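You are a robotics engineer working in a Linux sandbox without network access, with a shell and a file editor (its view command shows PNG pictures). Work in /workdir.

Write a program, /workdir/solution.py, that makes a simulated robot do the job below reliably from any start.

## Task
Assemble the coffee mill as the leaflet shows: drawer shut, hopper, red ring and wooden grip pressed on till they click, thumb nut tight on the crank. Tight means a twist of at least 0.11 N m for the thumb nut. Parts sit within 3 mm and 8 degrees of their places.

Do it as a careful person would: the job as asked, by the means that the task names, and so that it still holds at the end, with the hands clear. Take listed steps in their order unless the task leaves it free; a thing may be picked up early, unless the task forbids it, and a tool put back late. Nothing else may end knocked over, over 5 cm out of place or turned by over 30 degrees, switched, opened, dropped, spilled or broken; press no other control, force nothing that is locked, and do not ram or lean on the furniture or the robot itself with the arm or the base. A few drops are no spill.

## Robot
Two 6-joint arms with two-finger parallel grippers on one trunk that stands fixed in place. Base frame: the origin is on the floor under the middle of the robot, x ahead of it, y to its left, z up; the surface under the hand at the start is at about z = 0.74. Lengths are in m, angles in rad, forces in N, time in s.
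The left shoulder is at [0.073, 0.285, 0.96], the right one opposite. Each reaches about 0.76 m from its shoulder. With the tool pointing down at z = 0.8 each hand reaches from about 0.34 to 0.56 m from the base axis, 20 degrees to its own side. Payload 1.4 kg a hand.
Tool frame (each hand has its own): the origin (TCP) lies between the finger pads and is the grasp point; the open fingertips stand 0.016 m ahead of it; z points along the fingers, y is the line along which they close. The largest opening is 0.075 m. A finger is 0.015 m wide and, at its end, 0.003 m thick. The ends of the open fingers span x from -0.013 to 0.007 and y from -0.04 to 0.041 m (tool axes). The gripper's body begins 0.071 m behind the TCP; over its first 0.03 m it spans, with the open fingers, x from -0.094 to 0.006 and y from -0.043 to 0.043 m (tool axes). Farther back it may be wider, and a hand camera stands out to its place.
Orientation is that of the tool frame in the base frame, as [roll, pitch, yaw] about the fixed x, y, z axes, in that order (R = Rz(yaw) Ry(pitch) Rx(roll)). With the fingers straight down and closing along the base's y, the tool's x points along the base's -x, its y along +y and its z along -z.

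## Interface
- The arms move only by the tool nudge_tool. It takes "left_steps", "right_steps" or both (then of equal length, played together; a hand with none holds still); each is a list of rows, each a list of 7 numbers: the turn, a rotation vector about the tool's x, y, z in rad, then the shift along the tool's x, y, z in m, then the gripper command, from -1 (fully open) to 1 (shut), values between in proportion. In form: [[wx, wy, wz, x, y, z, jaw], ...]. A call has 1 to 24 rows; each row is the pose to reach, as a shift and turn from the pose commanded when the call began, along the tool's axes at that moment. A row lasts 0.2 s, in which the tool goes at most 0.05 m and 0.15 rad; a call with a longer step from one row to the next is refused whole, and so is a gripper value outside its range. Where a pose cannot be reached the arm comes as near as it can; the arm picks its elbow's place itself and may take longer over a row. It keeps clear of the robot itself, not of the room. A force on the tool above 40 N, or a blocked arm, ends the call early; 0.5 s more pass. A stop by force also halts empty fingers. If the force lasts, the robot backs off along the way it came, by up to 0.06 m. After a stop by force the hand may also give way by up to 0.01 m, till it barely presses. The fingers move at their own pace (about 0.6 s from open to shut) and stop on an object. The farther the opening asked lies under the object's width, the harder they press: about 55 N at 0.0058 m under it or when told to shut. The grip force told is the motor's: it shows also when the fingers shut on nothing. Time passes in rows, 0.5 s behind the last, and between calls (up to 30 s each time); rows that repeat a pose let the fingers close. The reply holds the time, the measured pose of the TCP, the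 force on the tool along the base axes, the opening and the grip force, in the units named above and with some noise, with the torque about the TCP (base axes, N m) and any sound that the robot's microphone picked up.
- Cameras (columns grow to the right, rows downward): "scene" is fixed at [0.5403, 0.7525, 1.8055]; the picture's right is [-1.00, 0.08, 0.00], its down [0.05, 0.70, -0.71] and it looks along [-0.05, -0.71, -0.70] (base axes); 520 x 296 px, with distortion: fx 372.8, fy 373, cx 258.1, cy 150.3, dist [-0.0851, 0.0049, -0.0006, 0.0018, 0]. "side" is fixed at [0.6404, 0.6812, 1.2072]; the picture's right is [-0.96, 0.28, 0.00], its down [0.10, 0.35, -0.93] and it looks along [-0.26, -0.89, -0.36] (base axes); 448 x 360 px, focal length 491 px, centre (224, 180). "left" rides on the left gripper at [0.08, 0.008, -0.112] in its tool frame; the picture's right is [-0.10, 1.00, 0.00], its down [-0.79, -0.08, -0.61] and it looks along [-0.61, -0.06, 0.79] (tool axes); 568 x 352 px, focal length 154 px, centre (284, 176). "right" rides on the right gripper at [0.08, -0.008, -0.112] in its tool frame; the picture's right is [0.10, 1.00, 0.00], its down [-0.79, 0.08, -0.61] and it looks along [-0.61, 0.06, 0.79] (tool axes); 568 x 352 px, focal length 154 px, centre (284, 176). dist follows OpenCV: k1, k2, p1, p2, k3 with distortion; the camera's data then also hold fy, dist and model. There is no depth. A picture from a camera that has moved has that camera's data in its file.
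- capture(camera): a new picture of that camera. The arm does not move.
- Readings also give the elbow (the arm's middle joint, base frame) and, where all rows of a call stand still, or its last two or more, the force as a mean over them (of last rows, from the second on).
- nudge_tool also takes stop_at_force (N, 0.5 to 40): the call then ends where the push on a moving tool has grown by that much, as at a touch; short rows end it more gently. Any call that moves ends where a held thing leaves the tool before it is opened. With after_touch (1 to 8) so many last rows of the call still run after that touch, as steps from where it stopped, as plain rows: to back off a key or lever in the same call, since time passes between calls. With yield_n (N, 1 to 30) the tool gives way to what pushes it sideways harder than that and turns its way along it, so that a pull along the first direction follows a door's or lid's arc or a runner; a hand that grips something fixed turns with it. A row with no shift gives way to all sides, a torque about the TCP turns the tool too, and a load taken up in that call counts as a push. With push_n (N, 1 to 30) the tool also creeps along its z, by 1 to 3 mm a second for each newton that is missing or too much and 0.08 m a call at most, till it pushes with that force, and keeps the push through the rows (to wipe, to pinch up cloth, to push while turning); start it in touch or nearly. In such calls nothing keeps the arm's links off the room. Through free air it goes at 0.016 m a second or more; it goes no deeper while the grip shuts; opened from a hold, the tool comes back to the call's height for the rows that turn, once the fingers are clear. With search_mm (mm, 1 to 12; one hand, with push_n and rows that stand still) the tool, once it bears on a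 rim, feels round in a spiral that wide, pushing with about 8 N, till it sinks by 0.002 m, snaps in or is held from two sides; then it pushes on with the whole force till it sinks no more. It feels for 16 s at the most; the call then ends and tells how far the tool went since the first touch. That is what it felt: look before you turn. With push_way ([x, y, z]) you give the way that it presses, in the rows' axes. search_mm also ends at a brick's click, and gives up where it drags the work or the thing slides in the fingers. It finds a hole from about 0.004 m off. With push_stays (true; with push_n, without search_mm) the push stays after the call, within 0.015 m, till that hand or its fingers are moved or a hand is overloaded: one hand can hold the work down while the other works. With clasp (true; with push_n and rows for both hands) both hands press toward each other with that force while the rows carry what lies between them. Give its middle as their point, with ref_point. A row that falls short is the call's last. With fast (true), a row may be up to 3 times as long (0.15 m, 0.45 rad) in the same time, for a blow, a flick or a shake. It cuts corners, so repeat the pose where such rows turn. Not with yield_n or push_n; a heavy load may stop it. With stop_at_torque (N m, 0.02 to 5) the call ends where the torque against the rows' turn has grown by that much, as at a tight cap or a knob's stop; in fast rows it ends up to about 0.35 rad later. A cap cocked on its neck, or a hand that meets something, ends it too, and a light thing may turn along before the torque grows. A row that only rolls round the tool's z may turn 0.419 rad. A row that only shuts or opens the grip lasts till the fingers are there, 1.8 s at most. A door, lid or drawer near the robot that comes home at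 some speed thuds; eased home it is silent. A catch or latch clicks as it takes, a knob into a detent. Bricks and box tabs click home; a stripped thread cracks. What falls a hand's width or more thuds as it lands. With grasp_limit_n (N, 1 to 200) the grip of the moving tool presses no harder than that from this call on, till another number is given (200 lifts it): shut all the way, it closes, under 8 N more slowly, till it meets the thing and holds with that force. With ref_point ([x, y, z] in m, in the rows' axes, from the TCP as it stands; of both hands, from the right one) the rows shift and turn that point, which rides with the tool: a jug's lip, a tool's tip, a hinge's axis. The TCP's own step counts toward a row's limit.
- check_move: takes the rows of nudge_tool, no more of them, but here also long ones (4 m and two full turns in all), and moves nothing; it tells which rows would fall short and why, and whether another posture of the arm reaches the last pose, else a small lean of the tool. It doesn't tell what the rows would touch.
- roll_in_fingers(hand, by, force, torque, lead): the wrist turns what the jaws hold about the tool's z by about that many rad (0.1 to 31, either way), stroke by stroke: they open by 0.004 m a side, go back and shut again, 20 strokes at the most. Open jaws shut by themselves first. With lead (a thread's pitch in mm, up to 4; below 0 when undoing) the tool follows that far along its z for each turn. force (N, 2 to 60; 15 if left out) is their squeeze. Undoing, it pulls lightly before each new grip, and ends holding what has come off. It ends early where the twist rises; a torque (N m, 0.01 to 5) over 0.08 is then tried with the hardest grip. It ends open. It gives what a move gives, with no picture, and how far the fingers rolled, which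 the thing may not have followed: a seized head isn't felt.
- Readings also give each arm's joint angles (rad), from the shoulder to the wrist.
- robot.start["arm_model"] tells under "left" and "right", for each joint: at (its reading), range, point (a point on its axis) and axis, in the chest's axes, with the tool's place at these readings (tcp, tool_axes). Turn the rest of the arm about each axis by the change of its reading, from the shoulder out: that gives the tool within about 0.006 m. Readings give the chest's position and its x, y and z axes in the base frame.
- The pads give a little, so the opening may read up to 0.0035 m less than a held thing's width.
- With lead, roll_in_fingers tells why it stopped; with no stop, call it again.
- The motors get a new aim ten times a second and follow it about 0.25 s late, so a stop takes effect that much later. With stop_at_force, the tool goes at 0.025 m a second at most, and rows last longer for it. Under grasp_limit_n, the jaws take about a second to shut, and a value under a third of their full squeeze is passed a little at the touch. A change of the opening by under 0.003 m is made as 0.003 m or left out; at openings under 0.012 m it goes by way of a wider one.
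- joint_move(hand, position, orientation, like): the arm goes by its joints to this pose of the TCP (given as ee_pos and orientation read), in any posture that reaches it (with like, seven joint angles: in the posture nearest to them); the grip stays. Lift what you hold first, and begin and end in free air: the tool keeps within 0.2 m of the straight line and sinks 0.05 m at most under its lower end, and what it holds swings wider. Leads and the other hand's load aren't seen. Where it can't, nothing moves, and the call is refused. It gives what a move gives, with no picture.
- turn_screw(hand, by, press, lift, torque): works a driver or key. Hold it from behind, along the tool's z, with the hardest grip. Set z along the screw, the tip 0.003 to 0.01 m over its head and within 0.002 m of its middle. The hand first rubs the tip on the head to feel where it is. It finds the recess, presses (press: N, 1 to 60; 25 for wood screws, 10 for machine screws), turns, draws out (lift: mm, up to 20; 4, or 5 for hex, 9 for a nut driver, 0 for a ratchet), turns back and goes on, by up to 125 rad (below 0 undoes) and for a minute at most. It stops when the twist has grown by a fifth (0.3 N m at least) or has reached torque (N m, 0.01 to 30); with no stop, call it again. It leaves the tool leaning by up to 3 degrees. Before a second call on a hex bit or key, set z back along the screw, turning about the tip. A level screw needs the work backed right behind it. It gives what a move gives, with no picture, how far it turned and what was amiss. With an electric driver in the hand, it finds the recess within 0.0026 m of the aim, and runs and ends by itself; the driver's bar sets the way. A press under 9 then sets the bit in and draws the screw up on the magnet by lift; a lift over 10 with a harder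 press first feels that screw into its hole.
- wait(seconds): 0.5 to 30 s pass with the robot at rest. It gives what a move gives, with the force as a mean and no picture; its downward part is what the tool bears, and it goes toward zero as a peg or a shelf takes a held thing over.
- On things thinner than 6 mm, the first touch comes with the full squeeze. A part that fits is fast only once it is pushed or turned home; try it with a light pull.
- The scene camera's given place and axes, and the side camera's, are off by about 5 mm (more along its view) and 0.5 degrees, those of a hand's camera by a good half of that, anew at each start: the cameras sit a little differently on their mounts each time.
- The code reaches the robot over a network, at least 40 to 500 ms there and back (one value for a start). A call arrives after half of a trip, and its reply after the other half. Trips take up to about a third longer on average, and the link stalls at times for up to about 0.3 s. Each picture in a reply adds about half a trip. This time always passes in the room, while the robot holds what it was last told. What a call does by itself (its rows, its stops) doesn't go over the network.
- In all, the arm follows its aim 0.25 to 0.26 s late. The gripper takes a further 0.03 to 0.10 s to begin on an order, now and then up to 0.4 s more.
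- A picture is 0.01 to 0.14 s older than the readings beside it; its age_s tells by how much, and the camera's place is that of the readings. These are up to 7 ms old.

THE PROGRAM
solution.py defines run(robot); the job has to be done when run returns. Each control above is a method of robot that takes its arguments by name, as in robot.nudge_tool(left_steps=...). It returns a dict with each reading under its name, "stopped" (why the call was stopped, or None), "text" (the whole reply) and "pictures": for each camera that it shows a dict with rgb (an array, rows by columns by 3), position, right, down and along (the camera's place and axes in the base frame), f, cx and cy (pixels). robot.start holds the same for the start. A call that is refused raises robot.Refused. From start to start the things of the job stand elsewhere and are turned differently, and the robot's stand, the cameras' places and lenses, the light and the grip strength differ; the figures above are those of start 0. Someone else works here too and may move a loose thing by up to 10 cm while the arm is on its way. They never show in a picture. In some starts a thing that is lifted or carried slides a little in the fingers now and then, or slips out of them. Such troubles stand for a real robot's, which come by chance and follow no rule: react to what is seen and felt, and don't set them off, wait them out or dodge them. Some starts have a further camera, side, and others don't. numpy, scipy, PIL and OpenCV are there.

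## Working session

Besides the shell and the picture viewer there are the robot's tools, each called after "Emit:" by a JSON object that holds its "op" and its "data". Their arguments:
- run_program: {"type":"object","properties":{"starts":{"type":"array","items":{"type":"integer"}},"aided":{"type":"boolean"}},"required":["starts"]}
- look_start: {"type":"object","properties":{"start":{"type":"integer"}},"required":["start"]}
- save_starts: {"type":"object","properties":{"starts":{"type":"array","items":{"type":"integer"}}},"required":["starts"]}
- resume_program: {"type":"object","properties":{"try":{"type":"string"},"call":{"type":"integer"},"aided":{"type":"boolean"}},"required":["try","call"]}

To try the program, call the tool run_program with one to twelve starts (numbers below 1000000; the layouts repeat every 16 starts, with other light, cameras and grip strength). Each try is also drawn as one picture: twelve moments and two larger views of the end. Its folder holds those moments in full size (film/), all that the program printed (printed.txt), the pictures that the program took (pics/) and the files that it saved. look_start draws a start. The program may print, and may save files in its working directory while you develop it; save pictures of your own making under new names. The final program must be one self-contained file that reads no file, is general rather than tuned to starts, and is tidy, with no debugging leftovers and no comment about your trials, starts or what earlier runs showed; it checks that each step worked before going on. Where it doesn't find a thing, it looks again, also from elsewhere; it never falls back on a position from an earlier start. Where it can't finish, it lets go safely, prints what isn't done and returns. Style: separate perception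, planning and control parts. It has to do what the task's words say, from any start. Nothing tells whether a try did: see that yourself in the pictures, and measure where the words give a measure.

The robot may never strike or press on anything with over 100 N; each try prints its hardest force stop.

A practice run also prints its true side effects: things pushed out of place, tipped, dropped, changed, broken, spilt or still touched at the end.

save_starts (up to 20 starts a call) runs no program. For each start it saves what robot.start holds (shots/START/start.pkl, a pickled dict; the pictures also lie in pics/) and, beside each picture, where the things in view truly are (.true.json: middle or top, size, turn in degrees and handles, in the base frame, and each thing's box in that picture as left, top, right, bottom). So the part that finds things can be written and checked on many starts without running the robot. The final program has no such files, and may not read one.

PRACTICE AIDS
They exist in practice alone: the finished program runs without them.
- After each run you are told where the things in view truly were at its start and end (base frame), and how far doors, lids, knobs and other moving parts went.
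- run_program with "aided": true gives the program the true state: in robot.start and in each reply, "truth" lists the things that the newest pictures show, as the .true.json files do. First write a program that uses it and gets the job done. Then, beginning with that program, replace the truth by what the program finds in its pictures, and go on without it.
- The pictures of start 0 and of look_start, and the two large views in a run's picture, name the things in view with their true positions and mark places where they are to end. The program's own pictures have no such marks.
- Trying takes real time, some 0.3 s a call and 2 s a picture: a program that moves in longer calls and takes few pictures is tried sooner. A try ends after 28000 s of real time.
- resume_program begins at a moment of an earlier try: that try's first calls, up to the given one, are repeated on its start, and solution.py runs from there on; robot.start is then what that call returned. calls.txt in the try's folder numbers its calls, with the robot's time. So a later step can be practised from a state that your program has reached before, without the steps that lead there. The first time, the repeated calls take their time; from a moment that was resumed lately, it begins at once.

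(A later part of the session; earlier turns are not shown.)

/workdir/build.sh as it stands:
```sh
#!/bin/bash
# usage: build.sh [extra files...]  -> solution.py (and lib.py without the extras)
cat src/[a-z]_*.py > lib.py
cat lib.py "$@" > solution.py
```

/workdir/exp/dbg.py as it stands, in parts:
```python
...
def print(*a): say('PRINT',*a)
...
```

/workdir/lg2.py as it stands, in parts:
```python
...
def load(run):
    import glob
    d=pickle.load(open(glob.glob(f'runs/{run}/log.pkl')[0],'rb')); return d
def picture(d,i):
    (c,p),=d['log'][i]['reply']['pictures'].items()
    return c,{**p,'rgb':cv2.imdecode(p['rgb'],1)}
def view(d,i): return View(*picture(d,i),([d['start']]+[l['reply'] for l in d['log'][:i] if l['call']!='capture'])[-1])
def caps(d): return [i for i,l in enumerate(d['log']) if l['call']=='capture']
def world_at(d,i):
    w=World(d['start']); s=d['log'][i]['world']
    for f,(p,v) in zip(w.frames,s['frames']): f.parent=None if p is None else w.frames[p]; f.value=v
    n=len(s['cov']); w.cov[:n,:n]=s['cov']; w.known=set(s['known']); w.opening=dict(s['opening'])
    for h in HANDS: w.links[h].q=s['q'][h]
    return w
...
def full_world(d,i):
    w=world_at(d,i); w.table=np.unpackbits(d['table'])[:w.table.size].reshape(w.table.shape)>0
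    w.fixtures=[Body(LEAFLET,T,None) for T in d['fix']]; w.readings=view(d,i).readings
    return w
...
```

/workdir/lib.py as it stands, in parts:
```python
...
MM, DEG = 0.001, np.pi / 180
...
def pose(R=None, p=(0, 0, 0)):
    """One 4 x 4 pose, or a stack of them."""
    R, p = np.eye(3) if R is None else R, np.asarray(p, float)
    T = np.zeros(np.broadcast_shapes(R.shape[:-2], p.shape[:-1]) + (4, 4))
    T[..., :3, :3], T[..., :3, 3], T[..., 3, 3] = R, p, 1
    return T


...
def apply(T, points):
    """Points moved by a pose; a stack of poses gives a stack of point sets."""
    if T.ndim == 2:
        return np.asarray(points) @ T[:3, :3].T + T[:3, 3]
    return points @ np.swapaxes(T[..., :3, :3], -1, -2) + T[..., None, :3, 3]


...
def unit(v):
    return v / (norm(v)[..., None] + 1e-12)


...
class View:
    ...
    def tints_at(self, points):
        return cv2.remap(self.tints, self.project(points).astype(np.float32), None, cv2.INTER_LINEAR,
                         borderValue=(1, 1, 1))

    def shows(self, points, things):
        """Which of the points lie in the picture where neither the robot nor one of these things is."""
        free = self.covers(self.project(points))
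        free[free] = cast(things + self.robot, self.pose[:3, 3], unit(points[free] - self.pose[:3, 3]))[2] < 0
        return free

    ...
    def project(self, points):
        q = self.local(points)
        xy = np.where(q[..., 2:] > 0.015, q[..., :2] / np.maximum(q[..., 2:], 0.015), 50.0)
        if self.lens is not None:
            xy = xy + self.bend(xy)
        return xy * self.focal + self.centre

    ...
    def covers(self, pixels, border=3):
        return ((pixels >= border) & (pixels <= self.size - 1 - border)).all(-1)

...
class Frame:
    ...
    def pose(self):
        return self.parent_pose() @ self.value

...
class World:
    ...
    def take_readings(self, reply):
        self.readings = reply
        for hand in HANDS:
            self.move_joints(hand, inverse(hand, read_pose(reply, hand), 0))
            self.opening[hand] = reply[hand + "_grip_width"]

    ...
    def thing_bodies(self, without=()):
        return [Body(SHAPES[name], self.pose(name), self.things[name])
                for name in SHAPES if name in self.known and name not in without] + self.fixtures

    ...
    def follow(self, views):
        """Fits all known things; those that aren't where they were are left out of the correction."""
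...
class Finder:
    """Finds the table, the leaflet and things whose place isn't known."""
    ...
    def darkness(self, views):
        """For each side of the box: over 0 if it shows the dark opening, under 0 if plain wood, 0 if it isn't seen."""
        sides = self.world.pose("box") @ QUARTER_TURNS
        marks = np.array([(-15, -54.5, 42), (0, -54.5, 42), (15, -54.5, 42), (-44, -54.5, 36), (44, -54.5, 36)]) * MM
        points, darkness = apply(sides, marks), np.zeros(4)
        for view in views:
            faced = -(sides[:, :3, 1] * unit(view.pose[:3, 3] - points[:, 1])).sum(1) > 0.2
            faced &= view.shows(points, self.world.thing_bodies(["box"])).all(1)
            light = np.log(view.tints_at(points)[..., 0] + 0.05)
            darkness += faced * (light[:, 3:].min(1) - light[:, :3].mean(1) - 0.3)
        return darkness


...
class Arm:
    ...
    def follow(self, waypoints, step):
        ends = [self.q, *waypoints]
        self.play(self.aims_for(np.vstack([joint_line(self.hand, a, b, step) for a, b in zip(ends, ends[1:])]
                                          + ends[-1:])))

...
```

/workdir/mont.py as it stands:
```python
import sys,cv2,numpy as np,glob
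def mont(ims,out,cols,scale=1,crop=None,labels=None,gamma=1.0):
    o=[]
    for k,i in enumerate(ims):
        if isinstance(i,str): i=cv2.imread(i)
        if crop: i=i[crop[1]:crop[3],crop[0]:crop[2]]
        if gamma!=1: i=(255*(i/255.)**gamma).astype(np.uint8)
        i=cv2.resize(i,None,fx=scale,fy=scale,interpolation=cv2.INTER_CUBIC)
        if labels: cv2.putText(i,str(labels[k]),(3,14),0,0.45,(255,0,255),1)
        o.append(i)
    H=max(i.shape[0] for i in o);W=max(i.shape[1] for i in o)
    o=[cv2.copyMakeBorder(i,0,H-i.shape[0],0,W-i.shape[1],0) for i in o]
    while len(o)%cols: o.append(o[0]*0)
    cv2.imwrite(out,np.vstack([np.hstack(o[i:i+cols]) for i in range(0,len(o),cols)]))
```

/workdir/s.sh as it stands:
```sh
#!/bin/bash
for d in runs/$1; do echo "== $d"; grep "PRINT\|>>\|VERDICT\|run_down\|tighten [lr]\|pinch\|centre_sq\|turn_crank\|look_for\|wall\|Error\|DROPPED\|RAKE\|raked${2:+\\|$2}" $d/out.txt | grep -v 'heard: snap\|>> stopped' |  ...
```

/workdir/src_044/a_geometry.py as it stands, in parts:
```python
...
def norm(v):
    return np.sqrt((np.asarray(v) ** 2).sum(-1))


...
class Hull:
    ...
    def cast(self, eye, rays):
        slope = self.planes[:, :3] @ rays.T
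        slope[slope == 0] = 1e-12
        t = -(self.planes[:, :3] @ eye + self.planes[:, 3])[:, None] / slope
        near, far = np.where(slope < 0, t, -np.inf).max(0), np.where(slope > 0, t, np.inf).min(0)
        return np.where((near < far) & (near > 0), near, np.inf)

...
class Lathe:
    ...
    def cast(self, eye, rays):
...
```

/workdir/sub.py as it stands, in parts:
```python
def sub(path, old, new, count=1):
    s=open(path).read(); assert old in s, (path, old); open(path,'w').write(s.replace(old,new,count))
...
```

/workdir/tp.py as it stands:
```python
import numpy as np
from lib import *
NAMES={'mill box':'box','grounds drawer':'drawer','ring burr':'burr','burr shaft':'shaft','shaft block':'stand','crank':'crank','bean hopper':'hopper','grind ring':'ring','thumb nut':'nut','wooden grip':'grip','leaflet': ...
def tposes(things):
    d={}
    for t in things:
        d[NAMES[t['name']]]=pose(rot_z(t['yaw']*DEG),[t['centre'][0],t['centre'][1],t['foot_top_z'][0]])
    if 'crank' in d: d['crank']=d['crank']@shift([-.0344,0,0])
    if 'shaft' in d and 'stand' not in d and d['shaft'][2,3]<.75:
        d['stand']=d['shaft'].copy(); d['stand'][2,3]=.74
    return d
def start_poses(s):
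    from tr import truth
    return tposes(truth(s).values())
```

Emit:
{"op": "run_program", "data": {"starts": [73,9,25,64], "aided": true}}

```text
start 73: the program ran to its end; ended at 274 s after 118 calls; force stops 0; side effects: none; picture: runs/045_start73/film.png
truly, at the start (base frame, m): mill box middle [0.539, 0.009, 0.788], turned 121.0 degrees; grounds drawer middle [0.502, 0.298, 0.762], turned -49.0 degrees; ring burr middle [0.671, 0.034, 0.75], turned 177.0 degrees; burr shaft middle [0.522, 0.175, 0.807], turned -59.0 degrees; crank middle [0.585, -0.373, 0.752], turned -86.0 degrees; bean hopper middle [0.515, -0.228, 0.77], turned -59.0 degrees; grind ring middle [0.348, -0.022, 0.747], turned -157.0 degrees; thumb nut middle [0.537, -0.352, 0.749], turned 48.0 degrees; wooden grip middle [0.334, -0.178, 0.758], turned -51.0 degrees; shaft block middle [0.522, 0.175, 0.751], turned -59.0 degrees
truly, at the end (base frame, m): mill box middle [0.303, 0.074, 0.788], turned 135.0 degrees; grounds drawer middle [0.317, 0.088, 0.772], turned 135.0 degrees; ring burr middle [0.671, 0.034, 0.75], turned 177.0 degrees; burr shaft middle [0.522, 0.175, 0.807], turned -59.0 degrees; crank middle [0.585, -0.373, 0.752], turned -86.0 degrees; bean hopper middle [0.515, -0.228, 0.77], turned -59.0 degrees; grind ring middle [0.348, -0.022, 0.747], turned -157.0 degrees; thumb nut middle [0.537, -0.352, 0.749], turned 48.0 degrees; wooden grip middle [0.334, -0.178, 0.758], turned -51.0 degrees; shaft block middle [0.522, 0.175, 0.751], turned -59.0 degrees

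start 9: the program ran to its end; ended at 287 s after 130 calls; force stops 0; side effects: none; picture: runs/045_start9/film.png
truly, at the start (base frame, m): mill box middle [0.539, 0.009, 0.788], turned 121.0 degrees; grounds drawer middle [0.502, 0.298, 0.762], turned -49.0 degrees; ring burr middle [0.671, 0.034, 0.75], turned 177.0 degrees; burr shaft middle [0.522, 0.175, 0.807], turned -59.0 degrees; crank middle [0.585, -0.373, 0.752], turned -86.0 degrees; bean hopper middle [0.515, -0.228, 0.77], turned -59.0 degrees; grind ring middle [0.348, -0.022, 0.747], turned -157.0 degrees; thumb nut middle [0.537, -0.352, 0.749], turned 48.0 degrees; wooden grip middle [0.334, -0.178, 0.758], turned -51.0 degrees; shaft block middle [0.522, 0.175, 0.751], turned -59.0 degrees
truly, at the end (base frame, m): mill box middle [0.311, 0.071, 0.788], turned 119.0 degrees; grounds drawer middle [0.329, 0.08, 0.772], turned 119.0 degrees; ring burr middle [0.671, 0.034, 0.75], turned 177.0 degrees; burr shaft middle [0.522, 0.175, 0.807], turned -59.0 degrees; crank middle [0.585, -0.373, 0.752], turned -86.0 degrees; bean hopper middle [0.515, -0.228, 0.77], turned -59.0 degrees; grind ring middle [0.348, -0.022, 0.747], turned -157.0 degrees; thumb nut middle [0.537, -0.352, 0.749], turned 48.0 degrees; wooden grip middle [0.334, -0.178, 0.758], turned -51.0 degrees; shaft block middle [0.522, 0.175, 0.751], turned -59.0 degrees

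start 25: the program ran to its end; ended at 271 s after 122 calls; force stops 0; side effects: none; picture: runs/045_start25/film.png
truly, at the start (base frame, m): mill box middle [0.539, 0.009, 0.788], turned 121.0 degrees; grounds drawer middle [0.502, 0.298, 0.762], turned -49.0 degrees; ring burr middle [0.671, 0.034, 0.75], turned 177.0 degrees; burr shaft middle [0.522, 0.175, 0.807], turned -59.0 degrees; crank middle [0.585, -0.373, 0.752], turned -86.0 degrees; bean hopper middle [0.515, -0.228, 0.77], turned -59.0 degrees; grind ring middle [0.348, -0.022, 0.747], turned -157.0 degrees; thumb nut middle [0.537, -0.352, 0.749], turned 48.0 degrees; wooden grip middle [0.334, -0.178, 0.758], turned -51.0 degrees; shaft block middle [0.522, 0.175, 0.751], turned -59.0 degrees
truly, at the end (base frame, m): mill box middle [0.303, 0.072, 0.788], turned 135.0 degrees; grounds drawer middle [0.318, 0.087, 0.772], turned 135.0 degrees; ring burr middle [0.671, 0.034, 0.75], turned 177.0 degrees; burr shaft middle [0.522, 0.175, 0.807], turned -59.0 degrees; crank middle [0.585, -0.373, 0.752], turned -86.0 degrees; bean hopper middle [0.515, -0.228, 0.77], turned -59.0 degrees; grind ring middle [0.348, -0.022, 0.747], turned -157.0 degrees; thumb nut middle [0.537, -0.352, 0.749], turned 48.0 degrees; wooden grip middle [0.334, -0.178, 0.758], turned -51.0 degrees; shaft block middle [0.522, 0.175, 0.751], turned -59.0 degrees

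start 64: the program ran to its end; ended at 238 s after 116 calls; force stops 0; side effects: none; picture: runs/045_start64/film.png
truly, at the start (base frame, m): mill box middle [0.487, -0.109, 0.788], turned -149.0 degrees; grounds drawer middle [0.597, -0.206, 0.762], turned -35.0 degrees; ring burr middle [0.668, 0.031, 0.75], turned -127.0 degrees; burr shaft middle [0.693, -0.119, 0.807], turned -164.0 degrees; crank middle [0.291, -0.205, 0.752], turned 149.0 degrees; bean hopper middle [0.396, -0.322, 0.77], turned -96.0 degrees; grind ring middle [0.39, -0.604, 0.747], turned -175.0 degrees; thumb nut middle [0.427, -0.441, 0.749], turned 17.0 degrees; wooden grip middle [0.38, -0.536, 0.758], turned -66.0 degrees; leaflet middle [0.648, -0.492, 0.873], turned -128.0 degrees
truly, at the end (base frame, m): mill box middle [0.304, -0.018, 0.788], turned 165.0 degrees; grounds drawer middle [0.309, 0.002, 0.772], turned 165.0 degrees; ring burr middle [0.668, 0.031, 0.75], turned -127.0 degrees; burr shaft middle [0.693, -0.119, 0.807], turned -164.0 degrees; crank middle [0.291, -0.205, 0.752], turned 149.0 degrees; bean hopper middle [0.396, -0.322, 0.77], turned -96.0 degrees; grind ring middle [0.39, -0.604, 0.747], turned -175.0 degrees; thumb nut middle [0.427, -0.441, 0.749], turned 17.0 degrees; wooden grip middle [0.38, -0.536, 0.758], turned -66.0 degrees; leaflet middle [0.648, -0.492, 0.873], turned -128.0 degrees; shaft block middle [0.693, -0.119, 0.751], turned -164.0 degrees
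```

```bash
cd /workdir && ./build.sh && awk 'length>120' solution.py | wc -l && python -c "import solution"; W=170 ./s.sh '045_*' 'PICK box\|DARK' | grep -v VERDICT
```

```text
0
== runs/045_start25
 28 DARK [ -93. 419. -381. -279.] box e-t [0.1 0.2 0.6] yaw -90 tilt 0/0 foot 0
 28 PICK box left cost 1.0 tilt 30 width 55 from [538.4 9. ] goal [300. 75. 740.] yaw 135
 54 DARK [104. 0. 0. 0.] box e-t [-2.4 1.5 0.3] yaw 0 tilt 0/0 foot 0
122 wall 300 cpu 38
== runs/045_start64
 28 DARK [ -34. -67. 619. -119.] box e-t [ 0.2 -1.6 0.4] yaw -180 tilt 0/0 foot 0
 28 PICK box right cost 0.4 tilt 6 width 55 from [ 486.9 -110.8] goal [300. -25. 740.] yaw 165
 51 DARK [115. 0. 0. 0.] box e-t [-0.9 -1.9 0.2] yaw 0 tilt 0/0 foot 0
116 wall 266 cpu 34
== runs/045_start73
 28 DARK [ -98. 267. -397. -281.] box e-t [-0.7 -1.4 0.5] yaw -90 tilt 0/0 foot 0
 28 PICK box left cost 1.0 tilt 30 width 55 from [537.5 7.7] goal [300. 75. 740.] yaw 135
 51 DARK [104. 0. 0. 0.] box e-t [-4.2 -0.4 0.3] yaw 0 tilt 0/0 foot 0
118 wall 294 cpu 38
== runs/045_start9
 28 DARK [-295. 0. -190. -312.] box e-t [-6.2 2.8 0.5] yaw -90 tilt 0/0 foot 0
 28 PICK box left cost 1.1 tilt 24 width 55 from [532.5 11.4] goal [300. 75. 740.] yaw 120
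 49 DARK [ 0. -40. 0. 0.] box e-t [-8.7 3. 0.2] yaw 0 tilt 0/0 foot 0
 51 DARK [ 0. -86. 0. 0.] box e-t [-8.6 2.8 0.3] yaw 0 tilt 0/0 foot 0
 54 DARK [ 0. -86. -50. 0.] box e-t [-8.6 2.5 0.2] yaw 0 tilt 0/0 foot 0
 56 DARK [ 0. -86. -51. -30.] box e-t [-8.7 2.4 0.3] yaw 0 tilt 0/0 foot 0
130 wall 325 cpu 45
```

```bash
cd /workdir && python - <<'E'
from lg2 import *
d=load('045_start9'); ims=[]
for i in (48,50,53,55):
    c,p=picture(d,i); w=world_at(d,i); v=view(d,i); v.pose=w.cameras[c].pose
    side=w.pose('box'); s=v.pose[:3,3]-apply(side,np.array([0,-54,42])*MM)
    print(i,c,v.pose[:3,3],-unit(s)@side[:3,1]); ims.append(p['rgb'][...,::-1].copy())
mont(ims,'v/m.png',2)
E
```

```text
48 left [0.43 0.29 0.89] 0.7313216438452812
50 left [0.19 0.25 0.95] -0.20997924731417247
53 right [ 0.13 -0.06  0.96] -0.8325399383821801
55 right [ 0.39 -0.14  0.87] -0.33676267080092426
```

View /workdir/v/m.png

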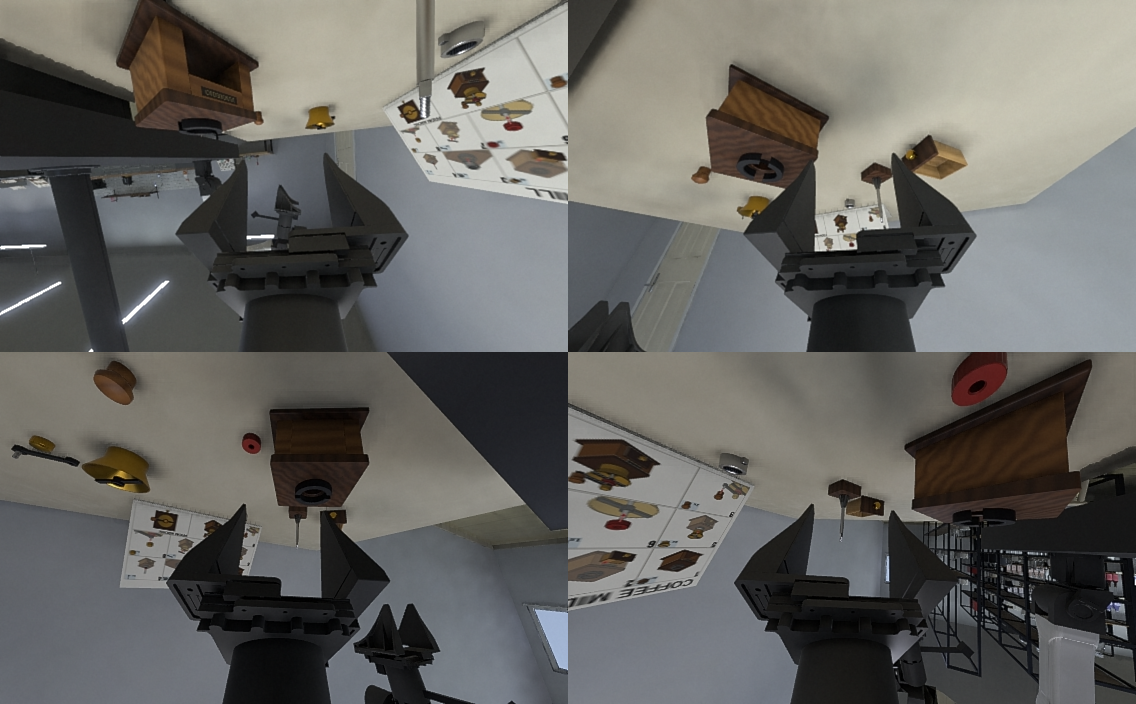

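```bash
cd /workdir && grep -n "def cast" -A22 src/a_geometry.py; python - <<'E'
from hd import *
sub(D,"""            faced = -(sides[:, :3, 1] * unit(view.pose[:3, 3] - points[:, 1])).sum(1) > 0.2
            faced &= view.shows(points, self.world.thing_bodies(["box"])).all(1)
            light = np.log(view.tints_at(points)[..., 0] + 0.05)
            darkness += faced * (light[:, 3:].min(1) - light[:, :3].mean(1) - 0.3)
""","""            eye = view.pose[:3, 3]
            depth = cast(self.world.thing_bodies() + view.robot, eye, unit(points - eye).reshape(-1, 3))[0]
            shown = view.covers(view.project(points)) & (depth.reshape(4, -1) > norm(points - eye))
            faced = shown.all(1) & ((sides[:, :3, 1] * unit(points[:, 1] - eye)).sum(1) > 0.2)
            light = np.log(view.tints_at(points)[..., 0] + 0.05)
            darkness += faced * (light[:, 3:].min(1) - light[:, :3].mean(1) - 0.3)
""")
E
./build.sh; cat > t41.py <<'E'
import sys,glob
from lg2 import *
rows=[]
for run in sorted(glob.glob('runs/045_*')+glob.glob('runs/040_*')+glob.glob('runs/043_start7')):
    run=run[5:]; d=load(run)
    cs=caps(d); first=next((i for i in cs if d['log'][i]['world'] and 'box' in d['log'][i]['world']['known']),None)
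    for i in cs:
        w=full_world(d,max(i,first)); v=view(d,i)
        if w.things['drawer'].parent is w.things['box'] or i>60: break
        if 'box' not in w.known: continue
        w.take_readings(v.readings); m=w.follow([v])
        for k,x in enumerate(Finder(w).darkness([v])):
            if x: rows.append((run,i,v.camera,k,round(x,2),round(m.get('box',-1),2)))
for f in (1,0):
    x=np.array([r[4] for r in rows if (r[3]==0)==f]); print(f,len(x),np.percentile(x,[0,5,50,95,100]))
print([r for r in rows if (r[3]==0)!=(r[4]>0)]); print([r for r in rows if r[0]=='045_start9' and r[3]==0])
E
python t41.py
```

```text
244:    def cast(self, eye, rays):
245-        slope = self.planes[:, :3] @ rays.T
246-        slope[slope == 0] = 1e-12
247-        t = -(self.planes[:, :3] @ eye + self.planes[:, 3])[:, None] / slope
248-        near, far = np.where(slope < 0, t, -np.inf).max(0), np.where(slope > 0, t, np.inf).min(0)
249-        return np.where((near < far) & (near > 0), near, np.inf)
250-
251-    def distance(self, points):
252-        return (self.planes[:, :3] @ points.T + self.planes[:, 3:]).max(0)
253-
254-
255-class Lathe:
256-    """A turned solid: a counter-clockwise profile of (radius, height), with a slot along x if asked."""
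257-
258-    def __init__(self, profile, material, at=(0, 0, 0), axes=None, slot=0.0):
259-        self.material, self.slot, self.round = material, slot * MM / 2, axes is None
260-        self.place = pose(axes, np.array(at) * MM)
261-        a = np.asarray(profile, float) * MM
262-        b = np.roll(a, -1, 0)
263-        rings = [(r * np.cos(w), r * np.sin(w), z, -np.sin(w), np.cos(w), 0)
264-                 for r, z in a[a[:, 0] > 0] for w in 2 * np.pi * spaced(2 * np.pi * r)]
265-        self.rings = np.array(rings)
266-        self.flanks = np.array([[*(p + (q - p) * s), *unit(q - p)]
--
288:    def cast(self, eye, rays):
289-        e, d = (eye - self.place[:3, 3]) @ self.place[:3, :3], rays @ self.place[:3, :3]
290-        flat, cross, off = d[:, 0] ** 2 + d[:, 1] ** 2, d[:, :2] @ e[:2], e[:2] @ e[:2]
291-        with np.errstate(divide="ignore", invalid="ignore"):
292-            r0, z0, r1, _ = self.discs
293-            t = (z0 - e[2]) / d[:, 2]
294-            square = off + t * (2 * cross + t * flat)
295-            hits = [np.where((square - r0 ** 2) * (square - r1 ** 2) <= 0, t, -1)]
296-            r0, z0, r1, z1 = self.cones
297-            taper = (r1 - r0) / (z1 - z0)
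298-            at_eye, rate = r0 + taper * (e[2] - z0), taper * d[:, 2]
299-            a, b = flat - rate ** 2, cross - at_eye * rate
300-            root = np.sqrt(b * b - a * (off - at_eye ** 2))
301-            for t in ((-b - root) / a, (-b + root) / a):
302-                z = e[2] + t * d[:, 2]
303-                hits.append(np.where((z - z0) * (z - z1) <= 0, t, -1))
304-        t = np.vstack(hits)
305-        return np.where((t > 0) & (np.abs(e[1] + t * d[:, 1]) >= self.slot), t, np.inf).min(0)
306-
307-    def distance(self, points):
308-        p = (points - self.place[:3, 3]) @ self.place[:3, :3]
309-        r0, z0, r1, z1 = self.bands
310-        r, z, dr, dz = norm(p[:, :2]) - r0, p[:, 2] - z0, r1 - r0, z1 - z0
--
363:def cast(bodies, eye, rays):
364-    """For unit rays from the eye: distance, material and list index of the nearest body."""
365-    depth = np.full(len(rays), np.inf)
366-    material, owner = np.full(len(rays), TABLE), np.full(len(rays), -1)
367-    for k, (shape, T, *_) in enumerate(bodies):
368-        to = apply(T, shape.middle) - eye
369-        near = np.flatnonzero(to @ to - np.maximum(rays @ to, 0) ** 2 < shape.radius ** 2)
370-        if not len(near):
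371-            continue
372-        e, d = (eye - T[:3, 3]) @ T[:3, :3], rays[near] @ T[:3, :3]
373-        for solid, (middle, radius) in zip(shape.shaded if abs(T[2, 2]) > 0.9 else shape.solids, shape.balls):
374-            to = middle - e
375-            some = np.flatnonzero(to @ to - (d @ to) ** 2 < radius ** 2)
376-            if len(some):
377-                t = solid.cast(e, d[some])
378-                hit = t < depth[near[some]]
379-                index = near[some[hit]]
380-                depth[index], material[index], owner[index] = t[hit], solid.material, k
381-    return depth, material, owner
382-
383-
1 109 [0.3  0.37 0.72 1.13 1.49]
0 278 [-1.08 -0.46 -0.37 -0.29 -0.18]
[]
[('045_start9', 48, 'left', 0, np.float64(1.03), np.float64(0.83)), ('045_start9', 59, 'left', 0, np.float64(1.0), np.float64(0.92))]
```

```bash
cd /workdir && ./build.sh && awk 'length>120' solution.py | wc -l && cp solution.py v/final_046.py && rm -rf src_046 && cp -r src src_046
```

```text
0
```

Emit:
{"op": "run_program", "data": {"starts": [76,77,78,79,80,81,82,83,84,85,86,89]}}

```text
start 76: the program ran to its end; ended at 1602 s after 715 calls; force stops 0; side effects: none; picture: runs/046_start76/film.png
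truly, at the start (base frame, m): mill box middle [0.53, -0.34, 0.788], turned -60.0 degrees; grounds drawer middle [0.63, 0.026, 0.762], turned 85.0 degrees; ring burr middle [0.509, 0.126, 0.75], turned -28.0 degrees; burr shaft middle [0.621, 0.165, 0.807], turned -88.0 degrees; crank middle [0.325, -0.099, 0.752], turned 2.0 degrees; bean hopper middle [0.491, -0.039, 0.77], turned 78.0 degrees; grind ring middle [0.459, -0.16, 0.747], turned 145.0 degrees; thumb nut middle [0.616, -0.162, 0.749], turned 66.0 degrees; wooden grip middle [0.713, -0.134, 0.758], turned -159.0 degrees
truly, at the end (base frame, m): mill box middle [0.296, 0.021, 0.788], turned 135.0 degrees; grounds drawer middle [0.311, 0.035, 0.772], turned 135.0 degrees; ring burr middle [0.296, 0.02, 0.834], turned -46.0 degrees; burr shaft middle [0.295, 0.021, 0.86], turned -45.0 degrees; crank middle [0.27, 0.044, 0.912], turned 136.0 degrees; bean hopper middle [0.296, 0.021, 0.855], turned -45.0 degrees; grind ring middle [0.295, 0.021, 0.893], turned -78.0 degrees; thumb nut middle [0.295, 0.021, 0.92], turned -51.0 degrees; wooden grip middle [0.245, 0.069, 0.927], turned -38.0 degrees; shaft block middle [0.617, 0.165, 0.751], turned -88.0 degrees
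Setback in trying to stand the box ready: stopped in row 5 (right hand): the held thing left the tool; the commanded pose is now the measured one
Setback in trying to stand the box ready: stopped in row 18 (right hand): the held thing left the tool; the commanded pose is now the measured one
The mill is assembled.

start 77: the program ran to its end; ended at 1454 s after 697 calls; force stops 0; side effects: none; picture: runs/046_start77/film.png
truly, at the start (base frame, m): mill box middle [0.519, 0.11, 0.788], turned 169.0 degrees; grounds drawer middle [0.34, 0.264, 0.762], turned 46.0 degrees; ring burr middle [0.583, 0.235, 0.75], turned -73.0 degrees; burr shaft middle [0.637, 0.408, 0.807], turned -95.0 degrees; crank middle [0.377, 0.119, 0.752], turned -138.0 degrees; bean hopper middle [0.668, 0.123, 0.77], turned 104.0 degrees; grind ring middle [0.643, -0.056, 0.747], turned -44.0 degrees; thumb nut middle [0.507, -0.069, 0.749], turned -52.0 degrees; wooden grip middle [0.361, 0.035, 0.758], turned -39.0 degrees
truly, at the end (base frame, m): mill box middle [0.304, -0.056, 0.788], turned 60.0 degrees; grounds drawer middle [0.322, -0.066, 0.772], turned 60.0 degrees; ring burr middle [0.304, -0.056, 0.834], turned -120.0 degrees; burr shaft middle [0.304, -0.055, 0.86], turned 150.0 degrees; crank middle [0.321, -0.025, 0.912], turned 61.0 degrees; bean hopper middle [0.304, -0.056, 0.855], turned -120.0 degrees; grind ring middle [0.304, -0.055, 0.893], turned -107.0 degrees; thumb nut middle [0.304, -0.055, 0.92], turned -82.0 degrees; wooden grip middle [0.338, 0.006, 0.927], turned 20.0 degrees; shaft block middle [0.633, 0.408, 0.751], turned -95.0 degrees
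Setback in trying to put the grip on: no free path for the right arm
The mill is assembled.

start 78: the program ran to its end; ended at 1402 s after 676 calls; force stops 0; side effects: none; picture: runs/046_start78/film.png
truly, at the start (base frame, m): mill box middle [0.596, -0.013, 0.788], turned -180.0 degrees; grounds drawer middle [0.491, 0.134, 0.762], turned 5.0 degrees; ring burr middle [0.401, 0.303, 0.75], turned 146.0 degrees; burr shaft middle [0.62, 0.284, 0.807], turned -125.0 degrees; crank middle [0.475, -0.27, 0.752], turned -152.0 degrees; bean hopper middle [0.601, -0.246, 0.77], turned -24.0 degrees; grind ring middle [0.371, 0.029, 0.747], turned -140.0 degrees; thumb nut middle [0.362, -0.15, 0.749], turned 11.0 degrees; wooden grip middle [0.45, 0.035, 0.758], turned -107.0 degrees; shaft block middle [0.62, 0.284, 0.751], turned -125.0 degrees
truly, at the end (base frame, m): mill box middle [0.306, 0.002, 0.788], turned 149.0 degrees; grounds drawer middle [0.318, 0.019, 0.772], turned 149.0 degrees; ring burr middle [0.306, 0.001, 0.834], turned 148.0 degrees; burr shaft middle [0.306, 0.002, 0.86], turned 52.0 degrees; crank middle [0.277, 0.019, 0.912], turned 149.0 degrees; bean hopper middle [0.306, 0.002, 0.855], turned 148.0 degrees; grind ring middle [0.306, 0.002, 0.893], turned 80.0 degrees; thumb nut middle [0.306, 0.002, 0.919], turned -26.0 degrees; wooden grip middle [0.246, 0.038, 0.928], turned 117.0 degrees; shaft block middle [0.619, 0.284, 0.751], turned -125.0 degrees
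The mill is assembled.

start 79: the program ran to its end; ended at 1414 s after 635 calls; force stops 0; side effects: none; picture: runs/046_start79/film.png
truly, at the start (base frame, m): mill box middle [0.603, -0.235, 0.788], turned -147.0 degrees; grounds drawer middle [0.463, -0.074, 0.762], turned -53.0 degrees; ring burr middle [0.688, -0.012, 0.75], turned -86.0 degrees; burr shaft middle [0.745, -0.158, 0.807], turned -166.0 degrees; crank middle [0.447, -0.521, 0.752], turned 153.0 degrees; bean hopper middle [0.431, -0.291, 0.77], turned -158.0 degrees; grind ring middle [0.351, -0.154, 0.747], turned -19.0 degrees; thumb nut middle [0.388, -0.393, 0.749], turned -16.0 degrees; wooden grip middle [0.563, -0.357, 0.758], turned 13.0 degrees
truly, at the end (base frame, m): mill box middle [0.303, -0.025, 0.788], turned 164.0 degrees; grounds drawer middle [0.31, -0.006, 0.772], turned 164.0 degrees; ring burr middle [0.304, -0.025, 0.834], turned -16.0 degrees; burr shaft middle [0.303, -0.026, 0.86], turned 161.0 degrees; crank middle [0.27, -0.017, 0.912], turned 165.0 degrees; bean hopper middle [0.303, -0.025, 0.855], turned 164.0 degrees; grind ring middle [0.303, -0.026, 0.893], turned -42.0 degrees; thumb nut middle [0.302, -0.025, 0.919], turned 59.0 degrees; wooden grip middle [0.235, -0.007, 0.928], turned 163.0 degrees
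The mill is assembled.

start 80: the program ran to its end; ended at 1683 s after 694 calls; force stops 0; side effects: none; picture: runs/046_start80/film.png
truly, at the start (base frame, m): mill box middle [0.487, -0.109, 0.788], turned -149.0 degrees; grounds drawer middle [0.597, -0.206, 0.762], turned -35.0 degrees; ring burr middle [0.668, 0.031, 0.75], turned -127.0 degrees; burr shaft middle [0.693, -0.119, 0.807], turned -164.0 degrees; crank middle [0.291, -0.205, 0.752], turned 149.0 degrees; bean hopper middle [0.396, -0.322, 0.77], turned -96.0 degrees; grind ring middle [0.39, -0.604, 0.747], turned -175.0 degrees; thumb nut middle [0.427, -0.441, 0.749], turned 17.0 degrees; wooden grip middle [0.38, -0.536, 0.758], turned -66.0 degrees
truly, at the end (base frame, m): mill box middle [0.304, -0.022, 0.788], turned 164.0 degrees; grounds drawer middle [0.309, -0.002, 0.772], turned 164.0 degrees; ring burr middle [0.305, -0.022, 0.834], turned 165.0 degrees; burr shaft middle [0.303, -0.022, 0.86], turned 165.0 degrees; crank middle [0.271, -0.014, 0.912], turned 165.0 degrees; bean hopper middle [0.304, -0.022, 0.855], turned 164.0 degrees; grind ring middle [0.303, -0.022, 0.893], turned -144.0 degrees; thumb nut middle [0.303, -0.022, 0.919], turned 112.0 degrees; wooden grip middle [0.236, -0.005, 0.928], turned 131.0 degrees; leaflet middle [0.648, -0.492, 0.873], turned -128.0 degrees
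Setback in trying to shut the drawer: the crank isn't where it was
Setback in trying to tighten the nut: the nut doesn't go over the shaft's end
The mill is assembled.

start 81: the program ran to its end; ended at 2249 s after 947 calls; force stops 0; side effects: none; picture: runs/046_start81/film.png
truly, at the start (base frame, m): mill box middle [0.549, 0.094, 0.788], turned 108.0 degrees; grounds drawer middle [0.624, 0.373, 0.762], turned -154.0 degrees; ring burr middle [0.397, 0.391, 0.75], turned -4.0 degrees; burr shaft middle [0.503, 0.229, 0.807], turned -124.0 degrees; crank middle [0.545, -0.169, 0.752], turned -102.0 degrees; bean hopper middle [0.399, 0.238, 0.77], turned -175.0 degrees; grind ring middle [0.682, 0.218, 0.747], turned -58.0 degrees; thumb nut middle [0.497, -0.124, 0.749], turned 78.0 degrees; wooden grip middle [0.367, 0.121, 0.758], turned 4.0 degrees; shaft block middle [0.503, 0.229, 0.751], turned -124.0 degrees
truly, at the end (base frame, m): mill box middle [0.3, -0.002, 0.788], turned 45.0 degrees; grounds drawer middle [0.315, -0.016, 0.772], turned 45.0 degrees; ring burr middle [0.3, -0.003, 0.834], turned -135.0 degrees; burr shaft middle [0.3, -0.002, 0.86], turned -88.0 degrees; crank middle [0.298, 0.032, 0.912], turned 92.0 degrees; bean hopper middle [0.3, -0.002, 0.855], turned 45.0 degrees; grind ring middle [0.3, -0.002, 0.893], turned 17.0 degrees; thumb nut middle [0.3, -0.001, 0.919], turned 78.0 degrees; wooden grip middle [0.457, 0.141, 0.759], turned 130.0 degrees; shaft block middle [0.482, 0.182, 0.751], turned -130.0 degrees
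Setback in trying to stand the box ready: stopped in row 4 (left hand): the held thing left the tool; the commanded pose is now the measured one
Setback in trying to stand the box ready: stopped in row 7 (left hand): the held thing left the tool; the commanded pose is now the measured one
Setback in trying to fit the shaft: the stand isn't where it was
Setback in trying to fit the shaft: the shaft doesn't go home
Setback in trying to fit the shaft: the shaft isn't on its seat
Setback in trying to tighten the nut: stopped in row 7 (right hand): the held thing left the tool; the commanded pose is now the measured one
Setback in trying to tighten the nut: stopped in row 8 (right hand): the held thing left the tool; the commanded pose is now the measured one
Setback in trying to put the grip on: the grip isn't on its seat
Setback in trying to put the grip on: the grip is out of reach
Setback in trying to put the grip on: the grip is out of reach
Setback in trying to put the grip on: the grip is out of reach
Setback in trying to put the grip on: the grip is out of reach
Setback in trying to put the grip on: the grip is out of reach
Setback in trying to put the grip on: the grip is out of reach
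Setback in trying to put the grip on: the grip is out of reach
Setback in trying to put the grip on: the grip is out of reach
Setback in trying to put the grip on: the grip is out of reach
Setback in trying to put the grip on: the grip is out of reach
Setback in trying to put the grip on: the grip is out of reach
Not done: put the grip on, press the grip home, point the crank

start 82: the program ran to its end; ended at 1509 s after 654 calls; force stops 0; side effects: none; picture: runs/046_start82/film.png
truly, at the start (base frame, m): mill box middle [0.567, -0.013, 0.788], turned -73.0 degrees; grounds drawer middle [0.462, 0.35, 0.762], turned 167.0 degrees; ring burr middle [0.41, 0.167, 0.75], turned -133.0 degrees; burr shaft middle [0.625, 0.359, 0.807], turned -61.0 degrees; crank middle [0.491, 0.127, 0.752], turned 116.0 degrees; bean hopper middle [0.526, -0.308, 0.77], turned 74.0 degrees; grind ring middle [0.516, 0.232, 0.747], turned -57.0 degrees; thumb nut middle [0.4, 0.024, 0.749], turned 174.0 degrees; wooden grip middle [0.348, 0.086, 0.758], turned -23.0 degrees; shaft block middle [0.625, 0.359, 0.751], turned -61.0 degrees
truly, at the end (base frame, m): mill box middle [0.297, -0.025, 0.788], turned 15.0 degrees; grounds drawer middle [0.303, -0.044, 0.772], turned 15.0 degrees; ring burr middle [0.297, -0.025, 0.834], turned -165.0 degrees; burr shaft middle [0.297, -0.024, 0.86], turned 103.0 degrees; crank middle [0.33, -0.015, 0.912], turned 15.0 degrees; bean hopper middle [0.297, -0.025, 0.855], turned 14.0 degrees; grind ring middle [0.298, -0.024, 0.893], turned 135.0 degrees; thumb nut middle [0.298, -0.024, 0.92], turned -121.0 degrees; wooden grip middle [0.365, -0.006, 0.927], turned -126.0 degrees; shaft block middle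 [0.62, 0.359, 0.751], turned -61.0 degrees
Setback in trying to fit the burr: the burr is turned in the fingers
Setback in trying to fit the burr: the burr isn't as it was
Setback in trying to put the grip on: no free path for the right arm
The mill is assembled.

start 83: the program ran to its end; ended at 1502 s after 714 calls; force stops 0; side effects: none; picture: runs/046_start83/film.png
truly, at the start (base frame, m): mill box middle [0.625, 0.231, 0.788], turned 75.0 degrees; grounds drawer middle [0.351, 0.198, 0.762], turned -172.0 degrees; ring burr middle [0.456, 0.451, 0.75], turned 19.0 degrees; burr shaft middle [0.583, 0.477, 0.807], turned -115.0 degrees; crank middle [0.377, 0.06, 0.752], turned 30.0 degrees; bean hopper middle [0.759, -0.063, 0.77], turned 65.0 degrees; grind ring middle [0.525, 0.369, 0.747], turned -7.0 degrees; thumb nut middle [0.537, -0.051, 0.749], turned -166.0 degrees; wooden grip middle [0.513, -0.191, 0.758], turned -34.0 degrees
truly, at the end (base frame, m): mill box middle [0.309, -0.052, 0.788], turned 44.0 degrees; grounds drawer middle [0.323, -0.066, 0.772], turned 44.0 degrees; ring burr middle [0.309, -0.053, 0.834], turned -136.0 degrees; burr shaft middle [0.309, -0.051, 0.86], turned -138.0 degrees; crank middle [0.333, -0.027, 0.912], turned 44.0 degrees; bean hopper middle [0.309, -0.052, 0.855], turned -136.0 degrees; grind ring middle [0.309, -0.051, 0.893], turned -25.0 degrees; thumb nut middle [0.309, -0.051, 0.92], turned -2.0 degrees; wooden grip middle [0.359, -0.002, 0.928], turned -36.0 degrees; shaft block middle [0.581, 0.477, 0.751], turned -114.0 degrees
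The mill is assembled.

start 84: the program ran to its end; ended at 1315 s after 658 calls; force stops 0; side effects: none; picture: runs/046_start84/film.png
truly, at the start (base frame, m): mill box middle [0.53, -0.003, 0.788], turned -88.0 degrees; grounds drawer middle [0.447, 0.186, 0.762], turned 98.0 degrees; ring burr middle [0.46, 0.307, 0.75], turned -115.0 degrees; burr shaft middle [0.614, 0.134, 0.807], turned -106.0 degrees; crank middle [0.44, -0.232, 0.752], turned 106.0 degrees; bean hopper middle [0.577, -0.263, 0.77], turned 98.0 degrees; grind ring middle [0.354, -0.082, 0.747], turned 65.0 degrees; thumb nut middle [0.745, -0.33, 0.749], turned -114.0 degrees; wooden grip middle [0.417, 0.023, 0.758], turned 68.0 degrees; shaft block middle [0.614, 0.134, 0.751], turned -106.0 degrees
truly, at the end (base frame, m): mill box middle [0.324, 0.023, 0.788], turned 179.0 degrees; grounds drawer middle [0.324, 0.044, 0.772], turned 179.0 degrees; ring burr middle [0.324, 0.024, 0.834], turned 179.0 degrees; burr shaft middle [0.323, 0.023, 0.86], turned 178.0 degrees; crank middle [0.289, 0.024, 0.912], turned 179.0 degrees; bean hopper middle [0.324, 0.023, 0.855], turned 178.0 degrees; grind ring middle [0.323, 0.024, 0.893], turned -16.0 degrees; thumb nut middle [0.323, 0.024, 0.919], turned -40.0 degrees; wooden grip middle [0.254, 0.025, 0.928], turned 127.0 degrees; shaft block middle [0.611, 0.135, 0.751], turned -106.0 degrees
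Setback in trying to shut the drawer: the drawer isn't where it was
Setback in trying to fit the hopper: the hopper doesn't go home
The mill is assembled.

start 85: the program ran to its end; ended at 1309 s after 582 calls; force stops 0; side effects: none; picture: runs/046_start85/film.png
truly, at the start (base frame, m): mill box middle [0.532, 0.043, 0.788], turned -91.0 degrees; grounds drawer middle [0.517, 0.198, 0.762], turned -86.0 degrees; ring burr middle [0.33, -0.008, 0.75], turned 116.0 degrees; burr shaft middle [0.527, 0.306, 0.807], turned -102.0 degrees; crank middle [0.523, -0.221, 0.752], turned 78.0 degrees; bean hopper middle [0.628, -0.089, 0.77], turned 97.0 degrees; grind ring middle [0.642, 0.105, 0.747], turned 147.0 degrees; thumb nut middle [0.38, -0.208, 0.749], turned -2.0 degrees; wooden grip middle [0.415, -0.097, 0.758], turned 103.0 degrees; shaft block middle [0.527, 0.306, 0.751], turned -102.0 degrees
truly, at the end (base frame, m): mill box middle [0.306, 0.002, 0.788], turned 163.0 degrees; grounds drawer middle [0.313, 0.021, 0.772], turned 163.0 degrees; ring burr middle [0.306, 0.002, 0.834], turned 161.0 degrees; burr shaft middle [0.306, 0.002, 0.86], turned -22.0 degrees; crank middle [0.273, 0.011, 0.912], turned 163.0 degrees; bean hopper middle [0.306, 0.002, 0.855], turned 163.0 degrees; grind ring middle [0.306, 0.002, 0.893], turned -128.0 degrees; thumb nut middle [0.306, 0.002, 0.92], turned -71.0 degrees; wooden grip middle [0.239, 0.022, 0.927], turned -110.0 degrees; shaft block middle [0.524, 0.306, 0.751], turned -102.0 degrees
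Setback in trying to fit the hopper: the hopper isn't as it was
The mill is assembled.

start 86: the program ran to its end; ended at 1568 s after 684 calls; force stops 0; side effects: none; picture: runs/046_start86/film.png
truly, at the start (base frame, m): mill box middle [0.517, -0.078, 0.788], turned -88.0 degrees; grounds drawer middle [0.46, 0.073, 0.762], turned 75.0 degrees; ring burr middle [0.652, 0.258, 0.75], turned -145.0 degrees; burr shaft middle [0.657, 0.11, 0.807], turned -107.0 degrees; crank middle [0.361, -0.063, 0.752], turned -76.0 degrees; bean hopper middle [0.609, -0.22, 0.77], turned 109.0 degrees; grind ring middle [0.323, -0.196, 0.747], turned 166.0 degrees; thumb nut middle [0.483, -0.33, 0.749], turned -76.0 degrees; wooden grip middle [0.563, -0.362, 0.758], turned -155.0 degrees
truly, at the end (base frame, m): mill box middle [0.306, 0.061, 0.788], turned 179.0 degrees; grounds drawer middle [0.306, 0.082, 0.772], turned 179.0 degrees; ring burr middle [0.306, 0.06, 0.834], turned 180.0 degrees; burr shaft middle [0.305, 0.061, 0.86], turned -180.0 degrees; crank middle [0.271, 0.06, 0.912], turned -180.0 degrees; bean hopper middle [0.306, 0.061, 0.855], turned 179.0 degrees; grind ring middle [0.305, 0.061, 0.893], turned 162.0 degrees; thumb nut middle [0.305, 0.061, 0.919], turned -10.0 degrees; wooden grip middle [0.235, 0.06, 0.928], turned 145.0 degrees; shaft block middle [0.653, 0.113, 0.751], turned -107.0 degrees
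Setback in trying to stand the box ready: stopped in row 5 (right hand): the held thing left the tool; the commanded pose is now the measured one
Setback in trying to fit the hopper: the hopper isn't as it was
The mill is assembled.

start 89: the program ran to its end; ended at 1687 s after 669 calls; force stops 0; side effects: none; picture: runs/046_start89/film.png
truly, at the start (base frame, m): mill box middle [0.539, 0.009, 0.788], turned 121.0 degrees; grounds drawer middle [0.502, 0.298, 0.762], turned -49.0 degrees; ring burr middle [0.671, 0.034, 0.75], turned 177.0 degrees; burr shaft middle [0.522, 0.175, 0.807], turned -59.0 degrees; crank middle [0.585, -0.373, 0.752], turned -86.0 degrees; bean hopper middle [0.515, -0.228, 0.77], turned -59.0 degrees; grind ring middle [0.348, -0.022, 0.747], turned -157.0 degrees; thumb nut middle [0.537, -0.352, 0.749], turned 48.0 degrees; wooden grip middle [0.334, -0.178, 0.758], turned -51.0 degrees; shaft block middle [0.522, 0.175, 0.751], turned -59.0 degrees
truly, at the end (base frame, m): mill box middle [0.305, 0.073, 0.788], turned 120.0 degrees; grounds drawer middle [0.323, 0.084, 0.772], turned 120.0 degrees; ring burr middle [0.306, 0.073, 0.834], turned 120.0 degrees; burr shaft middle [0.305, 0.074, 0.86], turned -62.0 degrees; crank middle [0.287, 0.103, 0.912], turned 121.0 degrees; bean hopper middle [0.305, 0.073, 0.855], turned 120.0 degrees; grind ring middle [0.305, 0.074, 0.893], turned 171.0 degrees; thumb nut middle [0.305, 0.074, 0.92], turned -87.0 degrees; wooden grip middle [0.269, 0.134, 0.928], turned 160.0 degrees; shaft block middle [0.521, 0.176, 0.751], turned -58.0 degrees
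The mill is assembled.
```

```bash
cd /workdir; ls runs/046_start81/pics | grep png | tail -150 | tr '\n' ' ' | sed 's/.png//g'; cat runs/046_start81/printed.txt | head -3; ls runs/046_start81/film
```

```text
384_right 387_left 389_left 392_left 396_left 404_left 406_left 413_left 415_left 419_left 424_left 428_left 429_right 431_left 432_right 434_left 435_right 439_left 440_right 444_left 445_right 451_left 452_right 459_left 460_right 466_left 469_left 474_left 477_left 485_left 489_right 493_right 501_right 504_right 505_left 507_right 508_left 510_right 511_left 513_right 514_left 521_right 522_left 525_right 526_left 542_left 543_right 549_left 552_left 558_left 560_left 567_left 569_left 572_left 578_left 584_left 585_right 589_left 590_right 596_left 597_right 600_left 601_right 618_left 619_right 624_right 627_right 635_right 638_right 639_left 640_right 641_left 648_right 649_left 661_left 662_right 666_right 669_right 680_right 686_scene 687_side 688_left 689_right 691_right 693_right 695_left 696_right 699_right 702_right 710_right 712_right 719_scene 720_side 721_left 722_right 724_right 726_right 729_left 730_right 734_right 737_right 742_right 744_right 752_right 753_scene 754_side 755_left 756_right 759_right 761_right 764_right 767_right 772_right 777_left 778_right 783_right 784_left 790_right 791_left 793_right 794_left 796_right 797_left 810_left 811_right 816_left 817_right 935_left 936_right 941_left 944_left 951_left 955_left 956_right 958_left 959_right 962_left 963_right 965_left 966_right 981_left 982_right 986_scene 987_side 988_left 989_right 992_left 994_left 996_left 997_right Setback in trying to stand the box ready: stopped in row 4 (left hand): the held thing left the tool; the commanded pose is now the measured one
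Setback in trying to stand the box ready: stopped in row 7 (left hand): the held thing left the tool; the commanded pose is now the measured one
Setback in trying to fit the shaft: the stand isn't where it was
00_0s.png
01_82s.png
02_124s.png
03_255s.png
04_487s.png
05_674s.png
06_898s.png
07_1110s.png
08_1472s.png
09_1818s.png
10_2004s.png
11_2249s.png
```

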